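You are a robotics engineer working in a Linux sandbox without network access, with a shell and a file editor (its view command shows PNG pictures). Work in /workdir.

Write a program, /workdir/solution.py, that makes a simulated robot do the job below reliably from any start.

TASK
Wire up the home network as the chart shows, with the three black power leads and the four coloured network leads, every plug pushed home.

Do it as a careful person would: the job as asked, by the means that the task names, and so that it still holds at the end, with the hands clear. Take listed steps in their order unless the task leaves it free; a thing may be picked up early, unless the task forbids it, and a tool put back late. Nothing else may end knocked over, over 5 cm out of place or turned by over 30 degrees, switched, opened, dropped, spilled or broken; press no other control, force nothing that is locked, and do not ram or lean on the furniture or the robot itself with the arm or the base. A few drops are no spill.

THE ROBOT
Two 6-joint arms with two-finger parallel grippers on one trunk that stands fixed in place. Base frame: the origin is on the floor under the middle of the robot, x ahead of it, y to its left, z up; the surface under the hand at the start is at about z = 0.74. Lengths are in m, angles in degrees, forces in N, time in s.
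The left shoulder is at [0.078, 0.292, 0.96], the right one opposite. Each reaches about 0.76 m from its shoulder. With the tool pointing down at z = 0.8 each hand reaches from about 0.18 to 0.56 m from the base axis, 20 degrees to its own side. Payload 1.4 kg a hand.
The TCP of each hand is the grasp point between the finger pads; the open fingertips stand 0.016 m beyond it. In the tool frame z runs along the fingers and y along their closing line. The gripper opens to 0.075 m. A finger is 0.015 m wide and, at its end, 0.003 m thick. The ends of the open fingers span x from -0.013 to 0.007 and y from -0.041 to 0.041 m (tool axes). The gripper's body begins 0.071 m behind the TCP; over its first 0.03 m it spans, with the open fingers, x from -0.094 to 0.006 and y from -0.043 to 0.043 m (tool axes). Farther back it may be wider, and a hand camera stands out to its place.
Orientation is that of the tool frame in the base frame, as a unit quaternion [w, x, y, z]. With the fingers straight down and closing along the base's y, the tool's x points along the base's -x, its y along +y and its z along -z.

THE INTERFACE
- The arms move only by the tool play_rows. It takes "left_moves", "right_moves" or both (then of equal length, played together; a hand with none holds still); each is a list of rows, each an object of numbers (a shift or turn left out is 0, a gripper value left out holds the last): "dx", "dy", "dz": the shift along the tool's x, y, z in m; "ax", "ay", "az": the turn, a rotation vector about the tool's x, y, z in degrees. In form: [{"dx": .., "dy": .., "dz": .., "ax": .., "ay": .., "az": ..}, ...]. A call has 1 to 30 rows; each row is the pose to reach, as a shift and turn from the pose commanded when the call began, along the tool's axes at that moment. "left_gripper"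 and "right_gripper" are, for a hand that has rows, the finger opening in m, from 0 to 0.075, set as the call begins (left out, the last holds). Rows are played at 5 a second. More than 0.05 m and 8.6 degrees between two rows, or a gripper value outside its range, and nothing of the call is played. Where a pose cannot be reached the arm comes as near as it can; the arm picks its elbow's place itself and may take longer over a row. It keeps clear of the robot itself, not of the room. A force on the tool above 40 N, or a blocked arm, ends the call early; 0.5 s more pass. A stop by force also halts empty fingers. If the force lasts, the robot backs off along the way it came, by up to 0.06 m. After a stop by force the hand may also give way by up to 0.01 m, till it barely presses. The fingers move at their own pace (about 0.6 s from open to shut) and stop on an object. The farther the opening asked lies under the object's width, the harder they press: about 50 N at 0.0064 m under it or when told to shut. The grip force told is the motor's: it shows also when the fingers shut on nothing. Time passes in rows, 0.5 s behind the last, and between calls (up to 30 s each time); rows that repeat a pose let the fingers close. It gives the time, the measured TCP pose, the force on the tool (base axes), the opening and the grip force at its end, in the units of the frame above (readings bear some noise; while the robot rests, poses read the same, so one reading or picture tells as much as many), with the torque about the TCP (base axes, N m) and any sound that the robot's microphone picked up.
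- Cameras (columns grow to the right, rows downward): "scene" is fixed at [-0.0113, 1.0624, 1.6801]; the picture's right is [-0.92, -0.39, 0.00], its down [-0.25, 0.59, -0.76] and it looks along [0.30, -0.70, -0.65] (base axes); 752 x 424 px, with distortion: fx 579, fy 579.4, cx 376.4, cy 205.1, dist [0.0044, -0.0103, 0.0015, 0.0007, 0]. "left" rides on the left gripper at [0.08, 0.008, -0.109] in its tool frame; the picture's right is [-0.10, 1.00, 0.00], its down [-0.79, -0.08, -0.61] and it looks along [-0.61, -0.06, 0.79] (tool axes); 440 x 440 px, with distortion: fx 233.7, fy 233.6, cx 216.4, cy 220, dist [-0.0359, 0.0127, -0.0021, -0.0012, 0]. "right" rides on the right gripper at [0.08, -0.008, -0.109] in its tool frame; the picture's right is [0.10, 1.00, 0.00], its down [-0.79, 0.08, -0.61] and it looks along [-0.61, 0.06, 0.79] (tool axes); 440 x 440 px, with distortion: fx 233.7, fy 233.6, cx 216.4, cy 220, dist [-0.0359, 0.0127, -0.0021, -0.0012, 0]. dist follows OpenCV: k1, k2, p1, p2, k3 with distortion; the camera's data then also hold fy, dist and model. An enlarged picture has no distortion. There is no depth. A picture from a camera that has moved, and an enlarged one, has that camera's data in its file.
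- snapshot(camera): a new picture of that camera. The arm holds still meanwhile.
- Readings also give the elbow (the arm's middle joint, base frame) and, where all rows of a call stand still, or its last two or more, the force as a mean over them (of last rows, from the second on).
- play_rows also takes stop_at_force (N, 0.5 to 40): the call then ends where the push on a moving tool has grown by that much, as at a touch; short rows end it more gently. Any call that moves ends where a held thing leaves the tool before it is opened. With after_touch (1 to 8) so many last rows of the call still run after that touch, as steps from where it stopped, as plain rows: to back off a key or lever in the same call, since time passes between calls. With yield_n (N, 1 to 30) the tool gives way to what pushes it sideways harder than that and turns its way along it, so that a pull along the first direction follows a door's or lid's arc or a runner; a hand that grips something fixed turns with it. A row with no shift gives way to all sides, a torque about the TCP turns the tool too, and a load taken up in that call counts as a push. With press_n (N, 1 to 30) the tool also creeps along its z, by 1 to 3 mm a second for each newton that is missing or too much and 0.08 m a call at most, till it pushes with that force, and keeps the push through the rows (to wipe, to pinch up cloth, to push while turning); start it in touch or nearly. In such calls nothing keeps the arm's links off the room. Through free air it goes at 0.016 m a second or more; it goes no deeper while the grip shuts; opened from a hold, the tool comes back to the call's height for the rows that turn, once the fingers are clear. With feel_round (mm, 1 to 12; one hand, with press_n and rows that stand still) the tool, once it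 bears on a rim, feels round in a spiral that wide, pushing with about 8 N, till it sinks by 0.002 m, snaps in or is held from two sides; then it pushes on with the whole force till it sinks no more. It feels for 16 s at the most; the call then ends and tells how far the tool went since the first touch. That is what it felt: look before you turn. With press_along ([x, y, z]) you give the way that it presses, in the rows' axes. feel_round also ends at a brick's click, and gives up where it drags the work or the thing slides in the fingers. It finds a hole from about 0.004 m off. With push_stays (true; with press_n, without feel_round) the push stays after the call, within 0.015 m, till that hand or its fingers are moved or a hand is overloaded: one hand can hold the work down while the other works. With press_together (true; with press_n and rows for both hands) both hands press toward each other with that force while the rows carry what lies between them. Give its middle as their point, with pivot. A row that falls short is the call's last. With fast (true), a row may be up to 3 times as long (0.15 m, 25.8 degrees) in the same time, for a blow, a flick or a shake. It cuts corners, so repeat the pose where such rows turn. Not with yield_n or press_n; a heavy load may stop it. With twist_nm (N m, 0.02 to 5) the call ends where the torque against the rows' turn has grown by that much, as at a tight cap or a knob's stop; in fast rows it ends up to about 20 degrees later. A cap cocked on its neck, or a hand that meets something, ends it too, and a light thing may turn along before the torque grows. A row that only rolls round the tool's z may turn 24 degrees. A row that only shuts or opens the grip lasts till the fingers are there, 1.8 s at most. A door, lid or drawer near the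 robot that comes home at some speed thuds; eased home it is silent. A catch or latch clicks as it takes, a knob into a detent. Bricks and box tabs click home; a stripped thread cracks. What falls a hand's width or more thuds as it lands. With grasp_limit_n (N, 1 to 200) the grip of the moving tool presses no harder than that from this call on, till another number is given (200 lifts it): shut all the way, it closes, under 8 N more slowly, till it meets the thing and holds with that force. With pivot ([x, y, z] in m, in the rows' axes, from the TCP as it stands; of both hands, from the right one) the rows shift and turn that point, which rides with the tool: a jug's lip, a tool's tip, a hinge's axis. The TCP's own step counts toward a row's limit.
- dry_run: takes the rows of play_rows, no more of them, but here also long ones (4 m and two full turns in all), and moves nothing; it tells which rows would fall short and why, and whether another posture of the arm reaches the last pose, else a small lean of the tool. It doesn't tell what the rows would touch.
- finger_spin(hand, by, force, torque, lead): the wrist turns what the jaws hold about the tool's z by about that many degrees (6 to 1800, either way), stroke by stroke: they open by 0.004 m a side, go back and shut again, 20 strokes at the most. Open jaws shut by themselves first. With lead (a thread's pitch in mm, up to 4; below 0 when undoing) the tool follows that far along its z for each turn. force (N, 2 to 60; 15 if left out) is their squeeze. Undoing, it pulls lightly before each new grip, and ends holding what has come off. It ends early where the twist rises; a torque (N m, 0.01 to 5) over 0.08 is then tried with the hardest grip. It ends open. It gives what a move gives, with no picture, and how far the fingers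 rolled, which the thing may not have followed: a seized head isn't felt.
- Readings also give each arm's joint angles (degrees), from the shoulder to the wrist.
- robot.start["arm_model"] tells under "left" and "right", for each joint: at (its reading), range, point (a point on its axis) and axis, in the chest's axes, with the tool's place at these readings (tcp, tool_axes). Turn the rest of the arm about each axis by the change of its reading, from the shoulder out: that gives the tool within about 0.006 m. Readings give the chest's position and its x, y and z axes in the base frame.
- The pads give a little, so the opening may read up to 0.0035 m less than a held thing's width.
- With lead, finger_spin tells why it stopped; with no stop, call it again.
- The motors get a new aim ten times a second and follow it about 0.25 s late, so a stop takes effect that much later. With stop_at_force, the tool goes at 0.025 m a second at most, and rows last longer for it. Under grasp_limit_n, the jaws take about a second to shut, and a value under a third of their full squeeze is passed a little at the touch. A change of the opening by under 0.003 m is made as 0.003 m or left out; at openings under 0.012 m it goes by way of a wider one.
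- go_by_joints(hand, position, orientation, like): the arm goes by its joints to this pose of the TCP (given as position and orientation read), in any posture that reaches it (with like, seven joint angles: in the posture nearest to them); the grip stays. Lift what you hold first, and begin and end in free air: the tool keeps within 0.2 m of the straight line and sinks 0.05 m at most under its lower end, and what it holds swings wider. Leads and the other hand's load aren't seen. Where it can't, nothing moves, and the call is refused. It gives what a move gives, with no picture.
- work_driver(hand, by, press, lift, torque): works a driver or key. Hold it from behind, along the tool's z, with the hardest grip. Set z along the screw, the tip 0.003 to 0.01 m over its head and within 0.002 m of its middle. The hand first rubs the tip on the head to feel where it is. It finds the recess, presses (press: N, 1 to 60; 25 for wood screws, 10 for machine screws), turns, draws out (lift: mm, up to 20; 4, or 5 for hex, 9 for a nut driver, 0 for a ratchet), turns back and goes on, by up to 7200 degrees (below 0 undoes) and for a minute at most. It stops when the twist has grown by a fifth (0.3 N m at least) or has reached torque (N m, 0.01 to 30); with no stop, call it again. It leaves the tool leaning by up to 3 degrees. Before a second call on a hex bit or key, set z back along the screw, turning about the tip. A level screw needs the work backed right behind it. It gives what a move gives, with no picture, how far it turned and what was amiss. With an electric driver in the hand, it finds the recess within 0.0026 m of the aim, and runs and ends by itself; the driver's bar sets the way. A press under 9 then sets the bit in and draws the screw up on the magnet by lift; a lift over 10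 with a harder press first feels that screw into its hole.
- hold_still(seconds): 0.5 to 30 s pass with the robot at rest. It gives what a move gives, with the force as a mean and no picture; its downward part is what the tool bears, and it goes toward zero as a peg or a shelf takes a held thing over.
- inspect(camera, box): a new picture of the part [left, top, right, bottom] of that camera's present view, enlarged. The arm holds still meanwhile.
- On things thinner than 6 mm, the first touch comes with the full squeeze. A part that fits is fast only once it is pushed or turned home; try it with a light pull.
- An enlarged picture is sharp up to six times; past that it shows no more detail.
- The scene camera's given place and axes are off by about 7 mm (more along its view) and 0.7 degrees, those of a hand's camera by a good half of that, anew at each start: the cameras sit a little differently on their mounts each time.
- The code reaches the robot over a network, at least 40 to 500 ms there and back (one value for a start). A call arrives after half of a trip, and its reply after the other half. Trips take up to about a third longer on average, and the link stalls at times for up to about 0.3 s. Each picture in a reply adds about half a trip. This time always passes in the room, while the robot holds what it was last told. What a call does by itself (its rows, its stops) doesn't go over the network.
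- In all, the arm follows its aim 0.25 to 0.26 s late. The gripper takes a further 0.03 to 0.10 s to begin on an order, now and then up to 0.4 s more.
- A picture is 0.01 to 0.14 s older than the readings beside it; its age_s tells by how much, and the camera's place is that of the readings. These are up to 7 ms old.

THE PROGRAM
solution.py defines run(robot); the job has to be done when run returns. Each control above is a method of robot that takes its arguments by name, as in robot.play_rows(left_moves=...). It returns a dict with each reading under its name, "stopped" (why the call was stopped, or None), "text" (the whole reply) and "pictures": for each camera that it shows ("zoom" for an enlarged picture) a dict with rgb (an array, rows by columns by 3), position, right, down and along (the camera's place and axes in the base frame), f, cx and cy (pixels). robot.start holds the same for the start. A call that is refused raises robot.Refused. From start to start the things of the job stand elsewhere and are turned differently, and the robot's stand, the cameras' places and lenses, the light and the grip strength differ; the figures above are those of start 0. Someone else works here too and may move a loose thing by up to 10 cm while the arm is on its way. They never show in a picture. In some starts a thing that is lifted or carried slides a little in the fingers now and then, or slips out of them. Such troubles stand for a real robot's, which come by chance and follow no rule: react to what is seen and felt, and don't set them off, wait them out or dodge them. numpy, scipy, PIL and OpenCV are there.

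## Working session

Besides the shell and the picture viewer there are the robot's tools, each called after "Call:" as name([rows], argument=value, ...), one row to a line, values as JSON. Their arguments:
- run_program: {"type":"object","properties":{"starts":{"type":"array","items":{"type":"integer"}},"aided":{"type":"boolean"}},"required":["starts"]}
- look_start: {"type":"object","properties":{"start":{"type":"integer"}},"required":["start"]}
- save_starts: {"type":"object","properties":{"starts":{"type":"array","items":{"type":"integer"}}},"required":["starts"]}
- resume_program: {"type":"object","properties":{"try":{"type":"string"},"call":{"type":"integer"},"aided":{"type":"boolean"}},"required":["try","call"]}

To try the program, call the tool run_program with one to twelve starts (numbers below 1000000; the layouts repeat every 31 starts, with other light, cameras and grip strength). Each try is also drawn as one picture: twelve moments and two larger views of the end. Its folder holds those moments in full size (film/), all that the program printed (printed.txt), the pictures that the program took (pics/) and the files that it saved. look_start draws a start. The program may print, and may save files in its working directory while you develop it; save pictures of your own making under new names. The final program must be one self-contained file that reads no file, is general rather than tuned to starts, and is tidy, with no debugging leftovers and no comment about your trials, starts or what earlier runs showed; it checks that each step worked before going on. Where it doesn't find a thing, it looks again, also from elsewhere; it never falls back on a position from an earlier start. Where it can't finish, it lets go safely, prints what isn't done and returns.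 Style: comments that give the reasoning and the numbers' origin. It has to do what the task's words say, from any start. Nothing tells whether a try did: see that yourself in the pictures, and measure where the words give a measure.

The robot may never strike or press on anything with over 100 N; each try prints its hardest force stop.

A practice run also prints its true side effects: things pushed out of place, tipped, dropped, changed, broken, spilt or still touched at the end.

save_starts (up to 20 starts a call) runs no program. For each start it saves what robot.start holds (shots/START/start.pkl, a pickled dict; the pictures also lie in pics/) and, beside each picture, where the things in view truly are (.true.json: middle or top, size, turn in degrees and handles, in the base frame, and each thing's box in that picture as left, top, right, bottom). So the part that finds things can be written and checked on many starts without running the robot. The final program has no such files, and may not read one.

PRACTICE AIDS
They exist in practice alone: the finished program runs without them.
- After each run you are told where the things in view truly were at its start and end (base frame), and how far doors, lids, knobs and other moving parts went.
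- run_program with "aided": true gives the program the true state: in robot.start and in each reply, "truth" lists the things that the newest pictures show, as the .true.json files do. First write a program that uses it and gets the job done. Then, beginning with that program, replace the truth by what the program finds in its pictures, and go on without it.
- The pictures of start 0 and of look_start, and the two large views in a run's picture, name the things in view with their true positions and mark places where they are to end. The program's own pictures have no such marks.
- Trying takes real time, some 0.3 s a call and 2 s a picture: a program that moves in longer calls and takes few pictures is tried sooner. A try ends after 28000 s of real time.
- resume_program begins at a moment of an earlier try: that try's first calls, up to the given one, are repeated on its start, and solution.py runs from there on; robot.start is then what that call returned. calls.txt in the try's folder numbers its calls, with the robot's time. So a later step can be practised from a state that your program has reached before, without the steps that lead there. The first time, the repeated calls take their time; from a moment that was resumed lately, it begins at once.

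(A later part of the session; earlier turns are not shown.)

```bash
cd /workdir/dev; cat j.py
```

```text
from c import *
from collections import Counter
from itertools import product

STEPS = 70
STATIONS = np.linspace(-0.44, 0.44, 12)

class Job:
    def __init__(self, robot):
        self.robot, self.belief = robot, Belief()
        self.arms = [Arm(robot, side, self.belief) for side in SIDES]
        self.out = None
        self.views, self.sweeps, self.leads, self.upright = {}, 0, [], {"black"}
        self.failures, self.ghosts, self.cleared, self.shifts, self.setbacks = [], [], Counter(), 0, 0

    def note(self, *words): pass  #DEV
    def show(self, *things): pass  #DEV

    def filled(self):
        return [port for lead in self.leads for port in lead.ports if port]

    def rack_edges(self):
        return sum((port_edges(name) for name in PORTS if name not in self.filled()), frame_edges())

    def in_base(self, *arguments):
        return inverse(self.belief.rack()) @ tool_pose(*arguments)

    def park(self, arm):
        target = self.in_base([0.27, 0.43 * arm.sign, 0.98])
        try:
            arm.travel(target)
        except Trouble:
            self.note("SWING")  #DEV
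            arm.swing(target)

    def use(self, arm):
        """Only one arm at a time works over the table."""
        if self.out not in (None, arm):
            self.park(self.out)
        self.out = arm
        return arm

    def calibrate(self, arm):
        """Learns where the rack stands and how this arm and its camera err: from afar, from its own fingers, then along the rack."""
        sign = arm.sign
        for x, y, z, lean in ((0.33, 0.18, 0.91, 48), (0.33, 0.1, 0.93, 45), (0.33, 0.26, 0.97, 25)):
            self.use(arm).go(self.in_base([x, y * sign, z], 0, lean), grip=0.075)
            if arm.find_rack(rough=25):
                break
        else:
            return False
        arm.go(tool_pose([-0.17, 0.33 * sign, 0.11]))
        fingers = 0
        for gap in (0.075, 0.045, 0.02):
            arm.grip(gap)
            fingers += arm.see_fingers()
        stops = ((-0.13, 0.11, 0, 40), (-0.09, 0.08, -20, 35), (-0.10, 0.10, 20, 20), (-0.07, 0.07, 0, 35), (-0.10, 0.07, 0, 35))
        views = 0
        for y, (x, z, yaw, lean) in zip(np.linspace(0.25 * sign, -self.belief.x[1], 5), stops):
            arm.go(tool_pose([x, y, z + 0.03 * (views == 0)], yaw * sign, lean))
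            views += arm.find_rack()
        self.note("calibrated", fingers, views, np.round(self.belief.x[:4], 3))  #DEV
        return fingers >= 2 and views >= 4

    def begin(self):
        for _ in range(3):
            for arm in self.arms:
                self.park(arm)
            self.out = None
            if all(self.calibrate(arm) for arm in self.arms):
                return
            self.belief.reset()
        raise Trouble("the rack wasn't found")

    def forget(self, low, high):
        """Things between these two places along the rack may have moved."""
        self.views = {k: view for k, view in self.views.items() if not low - 0.03 < STATIONS[k] < high + 0.03}
        for view in self.views.values():
            view.forget(low, high)

    def forget_all(self):
        """Anything may have moved; the next survey looks from other places, too."""
        self.views, self.sweeps = {}, self.sweeps + 1

    def place_camera(self, targets):
        """Takes a hand to the first of these poses that one reaches on its own side of the table, and looks at the rack from there."""
        for target in targets:
            for arm in sorted(self.arms, key=lambda arm: arm is not self.out):
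                if arm.sign * (target[1, 3] + self.belief.x[1]) > -0.07 and arm.reaches(target):
                    self.use(arm).travel(target, grip=0.075)
                    arm.see_rack([arm.snapshot()], self.rack_edges())
                    return arm
        return None

    def survey(self):
        """Takes the missing views of the table, from two heights in turn, so that cables in all directions are seen in stereo."""
        missing = [k for k in range(len(STATIONS)) if k not in self.views]
        while missing:
            k = min(missing, key=lambda k: abs(STATIONS[k] - self.out.tool()[1, 3]) + 0.3 * (missing[0] < k < missing[-1]))
            missing.remove(k)
            y = STATIONS[k]
            targets = [tool_pose([-0.22, y, 0.21], 0, 5), tool_pose([-0.22, y, 0.2], 0, 10)] * ((k + self.sweeps) % 2) + [tool_pose([-0.12, y, 0.17], 0, 22)]
            arm = self.place_camera(targets)
            if arm:
                arm.wide.camera = arm.camera()  #DEV
                self.views[k] = View(arm.wide)

    def misses(self, plug):
        return sum(same_body(plug, ghost) for ghost in self.ghosts)

    def find(self):
        """Finds all leads anew in the views; the plugs that are home are known. Tells whether all were found beyond doubt."""
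        views, leads, sure = list(self.views.values()), [], True
        seated = [port_pose(name) for name in self.filled()]
        for colour in COLOURS:
            known = [lead for lead in self.leads if lead.colour == colour]
            for lead in known:
                if all(lead.ports):
                    course = join(views, colour, *(follow(views, colour, plug) for plug in lead.plugs))[1]
                    leads.append(Lead(colour, lead.plugs, lead.ports, lead.course if course is None else course))
            known = [lead for lead in known if not all(lead.ports)]
            count = sum(link[0] == colour for link in LINKS) - sum(lead.colour == colour for lead in leads)
            if count:
                ports = [port for lead in known for port in lead.ports if port]
                plugs = [(1.0, port_pose(port)) for port in ports]
                plugs += [(0.8, plug) for lead in known for plug, port in zip(lead.plugs, lead.ports) if not port and in_mouth(plug)]
                plugs += [(score - 0.3 * max(self.misses(plug) - 1, 0), plug)
                          for score, plug in find_plugs(views, colour, 12 if colour == "black" else 6) if not any(same_body(plug, other) for other in seated)]
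                found, margin = find_leads(views, colour, count, plugs, len(ports))
                if not found or ports and margin < 0.3 or min(f[0] for f in found) < 1.0: self.note("find", colour, [round(f[0], 2) for f in found], round(margin, 2))  #DEV
                ports += [None] * len(plugs)
                leads += [Lead(colour, (plugs[a][1], plugs[b][1]), (ports[a], ports[b]), course) for _, a, b, course in found] or known
                sure &= margin > 0.1 and min(lead[0] for lead in found) > 0.6
        self.leads = leads
        self.show("survey")  #DEV
        return sure

    def obstacles(self, lead, end, first, last):
        """All leads' spots but a stretch of one lead, counted from one of its ends."""
        return np.vstack([np.delete(lead.spots(end), slice(max(first, 0), last), 0)] + [other.spots() for other in self.leads if other is not lead])

    def carriers(self, grasp, port, arms=None):
        """The arms that can both take a plug so and push it into the port, the nearer one first."""
        arms = arms or sorted(self.arms, key=lambda arm: -arm.sign * (PORTS[port] + grasp.tool[1, 3] + 2 * self.belief.x[1]))
        return (arm for arm in arms if arm.reaches(grasp.tool, shifted(grasp.entry, z=0.09), shifted(port_pose(port), 0.01) @ grasp.holding))

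    def best_grasp(self, lead, end, port, arms=None):
        """The least obstructed grasp of a plug by an arm that can also take it to the port, as (cost, arm, grasp)."""
        plug = graspable(lead.plugs[end], lead.colour)
        hard, soft = near(rack_spots(self.filled()), plug[:3, 3], 0.2), near(self.obstacles(lead, end, 0, 37), plug[:3, 3], 0.12)
        for cost, grasp in sorted(((grasp.cost(hard, soft), grasp) for grasp in plug_grasps(plug)), key=lambda option: option[0]):
            for arm in self.carriers(grasp, port, arms) if cost < np.inf else ():
                return cost + self.penalty(grasp), arm, grasp
        return np.inf, None, None

    def penalty(self, grasp):
        """What has failed before at the same place is tried again only if nothing else offers."""
        return 0.5 * sum(norm(grasp.tool[:2, 3] - place[:2]) < 0.012 for place in self.failures)

    def crowding(self, plug, hard, soft):
        """How hard it would be to grasp a plug laid there; it may come to lie some way off, so it wants room all round."""
        grasp, around = Grasp(plug, hold(35, 0.02), 0.028, 0, 0), near(soft, plug[:3, 3], 0.1)
        room = norm(plug_spots(plug)[:, None, :2] - around[:, :2]).min(0) - around[:, 3]
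        return grasp.cost(near(hard, plug[:3, 3], 0.15), around) + 0.06 * ramp(room, 0.024, 0.008).sum() + self.penalty(grasp)

    def free_places(self, lead, end, port, beside=0):
        """Where a plug could be laid, to be taken to the port from there: the best first, as (cost, plug)."""
        hard, soft = rack_spots(self.filled()), self.obstacles(lead, end, 0, -45 if any(lead.ports) else None)
        anchor, middle = apply(lead.plugs[1 - end], BOOT_END), apply(lead.plugs[end], PLUG_MIDDLE)
        places = []
        along = anchor[1] + beside * np.arange(0.03, 0.12, 0.02) if beside else np.clip(middle[1], -0.35, 0.35) + np.arange(-0.16, 0.17, 0.02)
        for x, y in product(np.arange(-0.17, -0.04, 0.02), along):
            for yaw in [0.8 * free_yaw(x + 0.012, y - anchor[1])] if any(lead.ports) else (-0.45, 0, 0.45):
                plug = plug_pose(np.array([x, y, 6 * MM]), yaw)
                if norm(apply(plug, BOOT_END) - anchor) < 0.25:
                    cost = self.crowding(plug, hard, soft) + 0.2 * yaw ** 2 + 1.5 * abs(y - PORTS[port]) + 1.5 * norm(plug[:2, 3] - middle[:2])
                    places.append((cost + 20 * max(0, 0.04 - abs(y - anchor[1])), plug, yaw))
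        return [(cost, plug) for cost, plug, yaw in sorted(places, key=lambda place: place[0])[:60]
                if any(self.carriers(Grasp(plug @ pose(turn([0, 0, 0.4 * yaw])), hold(35, 0.02), 0.028, 0, 0), port))]

    def pinches(self, lead, end, indices, ideal, hard):
        """The ways to take the cable at these of its spots, the best first, as (cost, index, frame, grasp, arm)."""
        spots, found = lead.spots(end), []
        for index in indices:
            along = unit(spots[index - 3, :3] - spots[index + 3, :3])
            frame = pose(turn([0, 0, np.arctan2(along[1], along[0])]), spots[index, :3] - [0, 0, 3 * MM])
            around = near(self.obstacles(lead, end, index - 18, index + 18), frame[:3, 3], 0.12)
            for lean, reverse in product((0, 14), (False, True)):
                grasp = Grasp(frame, pinch(lean, reverse), 0.018, 0, 0.012 * abs(index - ideal) + 0.01 * lean + 2 * along[2] ** 2)
                found.append((grasp.cost(near(hard, frame[:3, 3], 0.2), around) + self.penalty(grasp), index, frame, grasp))
        for cost, index, frame, grasp in sorted(found, key=lambda option: option[0]):
            for arm in self.arms:
                if arm.reaches(shifted(grasp.tool, z=0.09), grasp.tool):
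                    yield cost, index, frame, grasp, arm

    def best_shift(self, lead, end, places):
        """The best way to take a plug by its cable to one of these places (cost, plug), as (cost, arm, pinch, poses to pass)."""
        hard, soft = rack_spots(self.filled()), self.obstacles(lead, end, 0, -45)
        anchor = apply(lead.plugs[1 - end], BOOT_END)
        roofs = [other.course for other in self.leads if all(other.ports) and self.covers(other, lead)]
        best = (np.inf, None, None, None)
        for pinch_cost, index, frame, grasp, arm in self.pinches(lead, end, range(18, 66, 3), 18, hard):
            for place_cost, plug in places:
                # Lifted, the stretch before the pinch straightens; the stretch behind it must still reach round to the other plug.
                spot = plug @ pose(position=[0.009 - 0.003 * index, 0, 0])
                if pinch_cost + place_cost >= best[0] or spot[0, 3] < TABLE_EDGE + 0.03:
                    continue
                if any(lead.ports) and norm(spot[:3, 3] - anchor) + 0.06 > CABLE_LENGTH - 0.003 * (index - 15):
                    continue
                # A finished lead that hangs over this one can't be crossed: it would be drawn taut round the fingers.
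                if any(depth_in(roof, spot[:3, 3]) * np.sign(depth_in(roof, frame[:3, 3])) < -0.005 for roof in roofs):
                    continue
                down = Grasp(spot, grasp.holding, 0.014, 0, 0)
                cost = pinch_cost + place_cost + 0.3 * down.cost(near(hard, spot[:3, 3], 0.2), near(soft, spot[:3, 3], 0.12))
                # The plug is lifted no higher than it must be, which spares its partner from being rolled.
                on_way = near(soft, (frame[:3, 3] + spot[:3, 3]) / 2, norm(frame[:3, 3] - spot[:3, 3]) / 2 + 0.02)
                height = np.clip(on_way[:, 2].max(initial=frame[2, 3]) + 0.02, 0.025, 0.07)
                back = shifted(grasp.tool, *(-0.015 * frame[:2, 0]), 0.012)
                path = [back, shifted(back, z=max(0, height - frame[2, 3] - 0.012)), shifted(down.tool, z=height), shifted(down.tool, z=0.02), down.tool]
                if cost < best[0] and arm.reaches(*path):
                    best = (cost, arm, grasp, path)
        return best

    def best_flip(self, lead):
        """As best_shift, to turn a loose lead over. Hung from its middle, a lead takes its own flat U, 0.19 long with the plugs 0.054 apart;
        turned round and drawn back onto the table, it lies the other way up."""
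        hard, soft = rack_spots(self.filled()), self.obstacles(lead, 0, 0, None)
        middle = lead.middle()
        places = []
        for x, y, yaw in product((-0.07, -0.1, -0.13), np.clip(middle[1] + np.arange(-0.2, 0.21, 0.02), -0.38, 0.38), (-0.4, 0, 0.4)):
            place = pose(turn([0, 0, yaw]), [x, y, 6 * MM])
            crowding = sum(min(2, self.crowding(place @ pose(position=[0, side, 0]), hard, soft)) for side in (-0.027, 0.027))
            places.append((0.5 * crowding + 1.5 * abs(y - middle[1]) + 0.5 * abs(yaw) + 3 * abs(x + 0.08), place))
        best = (np.inf, None, None, None)
        for pinch_cost, _, frame, grasp, arm in self.pinches(lead, 0, range(58, 77, 3), 67, hard):
            towards = unit((middle - frame[:3, 3]) * [1, 1, 0])
            rise = [shifted(grasp.tool, z=0.02), shifted(grasp.tool, *(0.025 * towards[:2]), 0.1 - frame[2, 3])]
            for place_cost, place in sorted(places, key=lambda place: place[0])[:30]:
                if pinch_cost + place_cost >= best[0]:
                    break
                apex = place @ pose(turn([0, 0, -np.pi / 2 * np.sign(np.cross(towards, frame[:3, 0])[2])]), [-0.175, 0, 0])
                down = above_table(apex @ grasp.holding)
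                lay = [shifted(down, *(ahead * place[:2, 0]), z) for ahead, z in ((0.07, 0.12), (0.02, 0.05), (0, 0.005))]
                first, last = rise[1][:3, 3] + 0.04 * towards, down[:3, 3] + 0.14 * place[:3, 0]
< truncated lines 245-387 >
...outh(plug):
            arm.go(shifted(arm.tool(), -0.025), step=0.005)
            arm.sounds.clear()
        lead.plugs[end] = shifted(plug, -0.025)
        now = shifted(arm.tool() @ held, -0.01, 0, 0.03)
        arm.go(now @ inverse(held), pose(now[:3, :3], [min(now[0, 3], -0.06), now[1, 3], 0.08]) @ inverse(held))
        return rolled(held, np.pi / 4 * askew), doubt(1 + 9 * askew, 4, 1, 2.5, 0.5, 1)

    def measure(self, arm, colour, held, spread, y):
        """The held plug's pose and covariance anew. Nose down it stands out against the table; the rack is as dark as a black plug."""
        for x, z, pitch in ((-0.13, 0.075, -0.55), (-0.1, 0.08, -0.5), (-0.16, 0.09, -0.35), (-0.06, 0.055, 0)):
            target = plug_pose(np.array([x, y, z]), 0, pitch) @ inverse(squared(held))
            if arm.reaches(target):
                arm.go(target)
                picture = arm.zoom(apply(arm.tool() @ held, PLUG_MIDDLE), 0.04)
                self.show("held", picture, inverse(arm.mount()) @ held, colour, spread, arm.mount())  #DEV
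                fitted, narrowed, share = fit_held_plug(picture, inverse(arm.mount()) @ held, colour, spread)
                self.show("plug", arm, picture, colour, fitted, share)  #DEV
                if share > 0.65:
                    return arm.mount() @ fitted, narrowed
        raise Trouble(f"the {colour} plug doesn't sit in the fingers as it should")

    def look_at_port(self, arm, port):
        """The tool's pose from pictures of the rack alone: under load the arm bends in ways that its readings don't show."""
        pictures, edges, T = [arm.snapshot(), arm.zoom(port[:3, 3], 0.075)], self.rack_edges(), inverse(arm.camera())
        guess = fit_rack(pictures[0], T, edges=edges)[0]
        fitted, _, share, _ = align(pictures, edges, T, np.diag([1e4] * 3 + [1e4] * 3), apply(T, port[:3, 3]), (3, 2.5, 2, 1.5), guess)
        self.note("  seen share", round(share, 2))  #DEV
        return inverse(arm.mount() @ fitted) if share > 0.5 else arm.tool()

    def push(self, arm, held, aim, port, nose):
        """Pushes the plug in with a growing force, and tells whether it snapped home; else it is drawn out again.
        If it stood on the port's rim, also gives how far to the side and up."""
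        def at(x):
            return shifted(aim, x) @ inverse(held)
        arm.settle(at(-nose - 0.002), (1.2, 0.6, 0.6), 8)
        arm.sounds = [sound for sound in arm.sounds if "snap" not in sound]
        command, miss = arm.reading_for(arm.tool()), None
        trail = []  #DEV
        for x, force in ((5 * MM - nose, 0), (-0.4 * nose, 4), (-MM, 8), (MM, 12), (3 * MM, 16), (5 * MM, 20), (6 * MM, 24), (7 * MM, 28), (8 * MM, 32)):
            pushing = arm.loaded(at(x), held[:3, 3], force)
            arm.play([inverse(command) @ pushing] * 3)
            command = pushing
            trail.append(np.round(((arm.tool() @ held)[:3, 3] - port[:3, 3]) / MM, 1).tolist())  #DEV
            if arm.heard("snap"):
                break
            if force == 8 and (arm.tool() @ held)[0, 3] < -3.5 * MM:
                tip = apply(self.look_at_port(arm, port) @ held, [nose, 0, 0]) - port[:3, 3]
                self.note("  tip", np.round(tip / MM, 1))  #DEV
                if tip[0] < 2.5 * MM:
                    miss = tip[1:]
                    break
        home = arm.heard("snap")
        self.note("push", "HOME" if home else "failed", force, trail[0], trail[2:3], trail[-1], arm.force)  #DEV
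        ease = ((2, 0.6), (2, 0.3), (2, 0), (2, 0)) if home else ((-2, 0.6), (-6, 0.3), (-12, 0), (-20, 0))
        arm.play([inverse(command) @ arm.loaded(at(x * MM), held[:3, 3], share * force) for x, share in ease])
        return home, miss

    def insert(self, arm, colour, held, spread, name, y):
        """A miss that is seen is taken off the next aim; after one that isn't, the plug is measured anew in the fingers."""
        port, nose, offset, miss = port_pose(name), nose_length(colour), np.zeros(2), None
        for attempt in range(6):
            aim, approach = shifted(port, 0, *offset), []
            if miss is None or attempt % 2 == 0:
                if attempt:
                    arm.go(*(shifted(aim, x) @ inverse(squared(held)) for x in (-0.03, -0.055)))
                held, spread = self.measure(arm, colour, held, spread, y)
                approach = [(-0.065, 0.03), (-0.05, 0.005)]
            square = squared(held)
            if intrusion(shifted(aim, -4 * MM) @ inverse(square), arm.gap, rack_spots([])).any() or not arm.reaches(shifted(aim, 0.01) @ inverse(square)):
                break
            arm.go(*(shifted(aim, x, 0, z) @ inverse(square) for x, z in approach + [(-nose - 0.005, 0)]))
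            arm.see_rack([arm.snapshot(), arm.zoom(port[:3, 3], 0.075)], self.rack_edges())
            home, miss = self.push(arm, square, aim, port, nose)
            if home:
                return
            offset = np.clip(offset - 0.8 * miss, -3 * MM, 3 * MM) if miss is not None else offset
        raise Trouble(f"the {colour} plug won't go into {name}")

    def put_down(self, arm, lead, end, port):
        """Lays a held plug where it can be taken again."""
        places = self.free_places(lead, end, port)
        back = shifted(arm.tool(), min(0, -0.07 - arm.tool()[0, 3]))
        for _, plug in places:
            down = shifted(plug @ hold(35, 0.02), z=3 * MM)
            path = [back, shifted(back, z=max(0, 0.08 - back[2, 3])), shifted(down, z=0.06), shifted(down, z=0.025), down]
            if arm.reaches(*path):
                return arm.set_down(path)

    def let_go(self, arm):
        arm.grip(max(arm.gap, 0.024))
        here = arm.tool()
        back = 0.03 * (here[0, 3] > -0.06)
        arm.go(shifted(here, -back / 6, 0, 0.03), shifted(here, -back, 0, max(0.06, TRAVEL_Z - here[2, 3])))

    def plug_in(self, lead, end, port, arm, grasp):
        held, spread = self.pick(lead, end, port, arm, grasp)
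        try:
            # The plug is measured where its cable is slack.
            anchor = lead.plugs[1 - end][1, 3] if any(lead.ports) else PORTS[port]
            self.insert(arm, lead.colour, held, spread, port, np.clip(PORTS[port], anchor - 0.15, anchor + 0.15))
        except Trouble:
            if arm.gap > 6 * MM:
                self.put_down(arm, lead, end, port)
            raise
        lead.plugs[end], lead.ports[end] = port_pose(port), port
        self.ghosts, self.shifts, self.setbacks = [], 0, 0

    def carry_cable(self, arm, grasp, path):
        self.use(arm).travel(shifted(grasp.tool, z=0.05), grip=grasp.gap)
        arm.see_rack([arm.snapshot()], self.rack_edges())
        self.take(arm, grasp)
        if not 1.2 * MM < arm.gap < 5.5 * MM:
            raise Trouble("the fingers didn't shut on the cable")
        arm.set_down(path)
        self.note("laid", arm.gap)  #DEV

    def check_ports(self, popped):
        """Looks whether the plugs are still home; if one was heard to come out, the farthest out counts as loose in any case."""
        looks = []
        for name in sorted(self.filled(), key=lambda name: PORTS[name] * -self.out.sign):
            lead, port = next(lead for lead in self.leads if name in lead.ports), port_pose(name)
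            arm = self.place_camera([tool_pose([-0.05, PORTS[name], 0.14], 0, lean) for lean in (25, 35)])
            if arm is None:
                continue
            picture, T = arm.zoom(apply(port, PLUG_MIDDLE), 0.04), inverse(arm.camera())
            fitted, _, share = max((fit_plug(picture, T @ rolled(port, roll), lead.colour, doubt(3, 1, 1, 4, 0.7, 0.5), 6 * MM)
                                    for roll in ((0, np.pi / 4) if lead.colour == "black" else (0,))), key=lambda fit: fit[2])
            empty = align([picture], port_edges(name), T, np.diag([1e6] * 3 + [3e5] * 3), apply(T, port[:3, 3]), [5, 3])[2]
            plug = shifted(port, -0.05) if empty > share + 0.2 else arm.camera() @ fitted
            self.show("plug", arm, picture, lead.colour, fitted, share)  #DEV
            self.note("port", name, np.round((inverse(T @ port) @ fitted)[:3, 3] / MM, 1), round(share, 2), "empty", round(empty, 2))  #DEV
            looks.append((plug[0, 3], share, lead, lead.ports.index(name), plug))
        for rank, (x, share, lead, end, plug) in enumerate(sorted(looks, key=lambda look: look[0])):
            if x < -0.03 or x < -3 * MM and share > 0.6 or popped and rank == 0:
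                self.note("LOOSE", lead.ports[end])  #DEV
                lead.plugs[end], lead.ports[end] = plug, None
                self.forget_all()

    def disturb(self, lead, y):
        """A lead is about to be taken towards y; the loose ones that it may drag along have to be looked at again, too."""
        low, high = lead.span()
        low, high = min(low, y - 0.06), max(high, y + 0.06)
        spans = [(low, high)] + [(a, b) for a, b in (other.span() for other in self.leads if not all(other.ports)) if a < high and b > low]
        self.forget(min(a for a, _ in spans) - 0.02, max(b for _, b in spans) + 0.02)

    def covers(self, upper, lower):
        """Whether one lead lies on another: where they cross, it is higher or its colour shows better."""
        a, b, views = upper.spots()[:, :3], lower.spots()[:, :3], list(self.views.values())
        i, j = np.nonzero(norm(a[:, None, :2] - b[:, :2]) < 2.5 * MM)
        return len(i) > 0 and (evidence(views, upper.colour, a[i]) - evidence(views, lower.colour, b[j]) + (a[i, 2] - b[j, 2]) / 0.02).mean() > 0

    def plan(self):
        """The next thing to do, as the lead, its port, the arm, the grasp and either the plug's end or the poses to carry the cable through.
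        A lead that is half in comes first, unless it keeps failing. Leads that lie upside down are turned early, while there is room."""
        loose = sorted((lead for lead in self.leads if not any(lead.ports)), key=lambda lead: lead.plugs[0][1, 3] * -self.out.sign)
        for lead in self.leads:
            if lead.ports.count(None) == 1 and not (loose and self.setbacks > 8):
                end = lead.ports.index(None)
                link = next(link for link in LINKS if lead.ports[1 - end] in link)
                return self.plan_plug(lead, end, next(port for port in link[1:] if port not in lead.ports))
        inverted = [lead for lead in loose if lead.colour not in self.upright and not any(self.look_down(lead, end) for end in (0, 1))]
        ready, covering = [lead for lead in loose if lead not in inverted], []
        self.upright.update(lead.colour for lead in ready)
        for lead in inverted:
            # A lead that lies on top would be thrown over, so it is plugged in first.
            on_top = [other for other in ready if self.covers(other, lead)]
            covering += on_top
            cost, arm, grasp, path = (None,) * 4 if on_top else self.best_flip(lead)
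            if not on_top and grasp is None:
                cost, arm, grasp, path = self.best_drag(lead)
                self.note("DRAG")  #DEV
            self.note("FLIP", lead.colour, [other.colour for other in on_top], *([round(cost, 2), arm.side, np.round(grasp.tool[:3, 3] / MM), np.round(path[-1][:3, 3] / MM)] if arm else []))  #DEV
            if grasp:
                return lead, None, None, arm, grasp, path
        queue = self.queue()
        if not queue:
            raise Trouble("a lead wasn't found")
        for link, lead, end, place in [] if covering else self.clearings(queue):
            cost, arm, grasp, path = self.best_shift(lead, end, [(0, place)])
            self.note("CLEAR", link[0], link[1], round(cost, 2), lead.plugs[end], place, *([arm.side, round(grasp.price, 2)] if arm else []))  #DEV
            if cost < 2 and self.cleared[link] < 4:
                self.cleared[link] += 1
                self.setbacks = 0
                return lead, None, None, arm, grasp, path
        link, lead = min(queue, key=lambda item: item[1] not in (covering or ready))
        return self.plan_plug(lead, *self.first_end(link, lead))

    def plan_plug(self, lead, end, port):
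        cost, arm, grasp = self.best_grasp(lead, end, port)
        beside = 0
        if cost < 2 + 0.4 * self.shifts and not in_mouth(lead.plugs[end]):
            upright = self.look_down(lead, end)
            cost, arm, grasp = self.best_grasp(lead, end, port)
            if not upright:
                # The cable's twist rolls a plug upright only on one side of its partner; the two sides are tried in turn.
                cost += 2
                beside = any(lead.ports) * np.sign(PORTS[port] - lead.plugs[1 - end][1, 3]) * (-1) ** self.shifts
        self.note("PLAN", lead.colour, port, arm and arm.side, round(cost, 2), lead.plugs[end], "other", lead.plugs[1 - end])  #DEV
        if cost > 0.6 + 0.4 * self.shifts and not in_mouth(lead.plugs[end]):
            shift = self.best_shift(lead, end, self.free_places(lead, end, port, beside))
            self.note("shift", round(shift[0], 2), *([shift[1].side, np.round(shift[2].tool[:3, 3] / MM), round(shift[2].price, 2), np.round(shift[3][-1][:3, 3] / MM)] if shift[1] else []))  #DEV
            if shift[0] < cost + 0.5:
                self.shifts += 1
                return lead, end, port, *shift[1:]
        if grasp is None:
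            raise Trouble(f"the {lead.colour} plug for {port} lies out of reach")
        return lead, end, port, arm, grasp, None

    def step(self):
        """Looks, and then plugs one plug in or lays one lead better."""
        self.survey()
        if not self.find():
            self.forget_all()
            self.survey()
            self.find()
        lead, end, port, arm, grasp, path = self.plan()
        self.disturb(lead, path[-1][1, 3] if path else PORTS[port])
        try:
            if path:
                self.carry_cable(arm, grasp, path)
            else:
                self.plug_in(lead, end, port, arm, grasp)
        except Trouble:
            self.failures.append(grasp.tool[:3, 3])
            raise
        finally:
            self.let_go(arm)

    def work(self):
        """Goes on till all plugs are seen to be home, or till nothing has come of many steps."""
        for _ in range(STEPS):
            try:
                popped = any(arm.heard("pop") for arm in self.arms)
                if popped or len(self.filled()) == 2 * len(LINKS):
                    if popped: self.note("POP")  #DEV
                    for arm in self.arms:
                        arm.sounds.clear()
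                    self.check_ports(popped)
                if len(self.filled()) == 2 * len(LINKS) or self.setbacks > 12:
                    return
                self.setbacks += 1
                self.survey(); self.show("checkpoint")  #DEV
                self.step()
            except Trouble as trouble:
                self.note("TROUBLE", str(trouble)[:90])  #DEV
                self.park(self.out)
                self.forget_all()
```

```bash
cd /workdir/dev; sed -n 240,392p j.py
```

```text
                    break
                apex = place @ pose(turn([0, 0, -np.pi / 2 * np.sign(np.cross(towards, frame[:3, 0])[2])]), [-0.175, 0, 0])
                down = above_table(apex @ grasp.holding)
                lay = [shifted(down, *(ahead * place[:2, 0]), z) for ahead, z in ((0.07, 0.12), (0.02, 0.05), (0, 0.005))]
                first, last = rise[1][:3, 3] + 0.04 * towards, down[:3, 3] + 0.14 * place[:3, 0]
                angle = plug_angles(inverse(frame) @ apex)[0]
                # So high up, the wrist reaches only with the tool leaning ahead.
                for whole, lean in product((angle, angle - 2 * np.pi * np.sign(angle)), (0.15, 0.35, 0.55)):
                    hang = [pose(turn([0, -lean, 0]) @ turn([0, 0, share * whole]) @ grasp.tool[:3, :3], np.r_[(first + share * (last - first))[:2], 0.21])
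                            for share in (0, 0.33, 0.67, 1)]
                    if arm.reaches(*rise, *hang, *lay):
                        best = (pinch_cost + place_cost, arm, grasp, rise + hang + lay)
                        break
        return best

    def best_drag(self, lead):
        """As best_shift, to draw a whole loose lead to where its middle can be reached."""
        hard, soft = rack_spots(self.filled()), self.obstacles(lead, 0, 0, None)
        ahead = -0.06 - max(plug[0, 3] for plug in lead.plugs)
        moves = sorted((sum(min(2, self.crowding(shifted(plug, ahead, y), hard, soft)) for plug in lead.plugs) + 5 * abs(y), y)
                       for y in np.arange(-0.12, 0.13, 0.03) if np.hypot(ahead, y) > 0.05)
        for pinch_cost, _, _, grasp, arm in self.pinches(lead, 0, range(19, 117, 6), 67, hard):
            for cost, y in moves:
                path = [shifted(grasp.tool, z=0.008), shifted(grasp.tool, ahead, y, 0.008), shifted(grasp.tool, ahead, y, 0.003)]
                if pinch_cost < np.inf and arm.reaches(*path):
                    return pinch_cost + cost, arm, grasp, path
        return np.inf, None, None, None

    def queue(self):
        """The links that haven't been begun, each with its lead; the black ones are shared out as they lie, from right to left."""
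        loose, queue = sorted((lead for lead in self.leads if not any(lead.ports)), key=lambda lead: lead.middle()[1]), []
        for link in LINKS:
            lead = next((lead for lead in loose if lead.colour == link[0]), None)
            if lead and not set(link) & set(self.filled()):
                loose.remove(lead)
                queue.append((link, lead))
        return queue

    def clearings(self, queue):
        """The moves (link, lead, end, place) that take loose plugs from where the leads before them will hang, the outermost first.
        A lead that is lifted from under a finished one is threaded through it, and drags at its plugs."""
        moves, room = [], -np.inf
        for k, (link, lead) in enumerate(queue):
            earlier = [other for other, _ in queue[:k]]
            sign = 1 if all(PORTS[link[1]] > PORTS[other[1]] for other in earlier) else -1
            inner, outer = sorted((0, 1), key=lambda end: sign * apply(lead.plugs[end], PLUG_MIDDLE)[1])
            spine = np.vstack([plug_spots(plug)[::7, :3] for plug in lead.plugs])
            # Places count outwards here. The fingers want 0.035 beside a plug, and a lead's plugs rest 0.054 apart.
            least = max([0.038 + max(sign * PORTS[port] for port in other[1:]) for other in earlier if depth_in(arc(*other[1:]), spine) > -0.018],
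                        default=-np.inf)
            least = max(least, room)
            room = -np.inf
            for end, y, slack in ((inner, least, 0.012), (outer, least + 0.054, 0.018)):
                middle, yaw = apply(lead.plugs[end], PLUG_MIDDLE), plug_angles(lead.plugs[end])[0]
                if sign * middle[1] > y - slack:
                    break
                place = plug_pose(np.array([np.clip(middle[0], -0.13, -0.075), sign * y, 6 * MM]), np.clip(yaw + 0.2 * sign, -0.3, 0.3))
                moves.insert(0, (link, lead, end, place))
                room = y + 0.038 if end == outer and sign > 0 else room
        return moves

    def first_end(self, link, lead):
        """The plug to begin with and its port. The second plug stays and swings round if the first goes away from it by a little;
        if the first comes closer, it is pushed up against the rack or looped."""
        hard, options = rack_spots(self.filled()), []
        for end in (0, 1):
            side, other = lead.side(end), apply(lead.plugs[1 - end], PLUG_MIDDLE)
            port = link[1] if side > 0 else link[2]
            away = side * (PORTS[port] - other[1])
            swing = (max(away - 0.074, 0) / 0.16) ** 2 + (max(0.045 - away, 0) / 0.03) ** 2
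            beside = -side * np.clip(away, 0.06, 0.2)
            second = plug_pose(np.array([other[0], PORTS[port] + beside, 6 * MM]), free_yaw(other[0], beside))
            room = min(2, self.crowding(second, hard, self.obstacles(lead, end, 0, None)))
            room += sum(depth_in(done.course, second[:3, 3]) > 0 for done in self.leads if all(done.ports))
            options.append((min(swing, 4) + min(self.best_grasp(lead, end, port)[0], 2.5) + 0.5 * room, end, port))
        return min(options)[1:]

    def sight(self, arm, colour, plug, spread, reach, rolls):
        """A lying plug's pose and covariance from an enlarged picture; also that picture and the share of the outline found in it.
        A black plug in a shadow shows little of its outline, so less is asked where a second survey has found it again."""
        picture = arm.zoom(apply(plug, PLUG_MIDDLE), 0.04)
        self.show("lying", picture, inverse(arm.camera()) @ plug, colour, spread, reach, arm.camera())  #DEV
        fitted, spread, share = fit_lying_plug(picture, inverse(arm.camera()) @ plug, colour, spread, reach, rolls)
        self.show("plug", arm, picture, colour, fitted, share)  #DEV
        if share < (0.15 if self.misses(plug) else 0.35):
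            self.ghosts.append(plug)
            raise Trouble(f"a {colour} plug isn't where it was seen")
        return arm.camera() @ fitted, spread, picture, share

    def look_down(self, lead, end):
        """Learns how a loose plug is turned, from steeply above; tells whether it lies in the open and, if it has a latch, with that up."""
        plug, spread = lying(plug_pose(apply(lead.plugs[end], PLUG_MIDDLE), *plug_angles(lead.plugs[end])[:2]))
        x, y, _ = apply(plug, PLUG_MIDDLE)
        arm = self.place_camera([tool_pose([x + ahead, y, 0.1], 0, lean) for ahead, lean in ((0.02, 10), (0, 10), (0.02, 20), (-0.02, 15), (0.04, 30), (0.01, 0))])
        if arm is None:
            return True
        keyed = lead.colour != "black"
        plug, _, picture, share = self.sight(arm, lead.colour, plug, spread + doubt(0, 7, 0, 1, 1, 0), 9 * MM, [0, -23, 23, 45] + [-45, 90] * keyed)
        level = inverse(arm.camera()) @ plug_pose(apply(plug, PLUG_MIDDLE), *plug_angles(plug)[:2])
        roll = find_latch(picture, level, lead.colour) if keyed else 0
        if keyed and roll is not None:
            fitted, _, share = fit_plug(picture, rolled(level, roll), lead.colour, spread, 2 * MM)
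            lead.plugs[end] = arm.camera() @ fitted
            self.note("  latch", round(np.degrees(roll)), round(np.degrees(plug_angles(lead.plugs[end])[2])), round(share, 2))  #DEV
        elif share > 0.6:
            lead.plugs[end] = arm.camera() @ level
        return not keyed or roll is not None and share > 0.6

    def take(self, arm, grasp):
        """Comes down on a grasp and shuts the fingers. The last 3 mm go straight down: leaning fingertips that slide on the table jam."""
        entry, over = shifted(grasp.entry, z=3 * MM), shifted(grasp.tool, z=3 * MM)
        arm.go(shifted(entry, z=0.027), grip=grasp.gap)
        arm.go(shifted(entry, z=0.011), gently=True)
        arm.settle(shifted(entry, z=0.011), (3, 1.5, 3), 3)
        arm.go(entry, over, step=0.008, gently=True)
        arm.settle(over, (1.5, 1.2, 3), 3)
        arm.settle(grasp.tool, (3, 2.5, 0.7), 5)
        arm.grip(0)
        arm.grip(0)
        self.note("shut", arm.gap, np.round(arm.miss(grasp.tool)[3:] / MM, 1), arm.force)  #DEV

    def pick(self, lead, end, port, arm, grasp):
        """Takes a plug; gives its pose in the tool's frame and the covariance of that."""
        colour, (plug, spread) = lead.colour, lying(lead.plugs[end])
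        self.use(arm).travel(shifted(grasp.tool, z=0.09), grip=0.04)
        for height in (0.09, 0.035):
            if height < 0.09:
                arm.go(shifted(grasp.tool, z=height), grip=grasp.gap)
            arm.see_rack([arm.snapshot()], self.rack_edges())
            rolls = [0, -23, 23, 45] if colour == "black" else [0]
            plug, spread, _, _ = self.sight(arm, colour, plug, spread + doubt(2, 0.5, 0.5, 0.6, 0.6, 0.4), height / 12, rolls)
            lead.plugs[end] = plug
            cost, _, grasp = self.best_grasp(lead, end, port, [arm])
            if grasp is None:
                raise Trouble("no grasp fits the plug as it lies")
        self.note("grasp", round(cost, 2), grasp.gap, grasp.slide, grasp.price)  #DEV
        self.take(arm, grasp)
        if arm.gap < 6 * MM:
            self.ghosts.append(plug)
        # The pads sink in by 1.2 mm. A square power plug that lay on an edge may be held across its corners.
        askew = colour == "black" and abs(np.sin(2 * plug_angles(plug)[2])) > 0.4 and 12 * MM < arm.gap < 15.8 * MM
        if not askew and abs(arm.gap - (10.8 if colour == "black" else 12.8) * MM) > 1.2 * MM:
            raise Trouble("the fingers didn't shut on the plug's sides")
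        # The pads centre the plug and turn it square to them.
        held = inverse(arm.tool()) @ plug
        axis = unit(held[:3, 0] * [1, 0, 1])
        held = squared(pose(np.c_[axis, axis, axis], apply(held, PLUG_MIDDLE) * [1, 0, 1] - PLUG_MIDDLE[0] * axis))
        if in_mouth(plug):
            arm.go(shifted(arm.tool(), -0.025), step=0.005)
            arm.sounds.clear()
        lead.plugs[end] = shifted(plug, -0.025)
        now = shifted(arm.tool() @ held, -0.01, 0, 0.03)
        arm.go(now @ inverse(held), pose(now[:3, :3], [min(now[0, 3], -0.06), now[1, 3], 0.08]) @ inverse(held))
```

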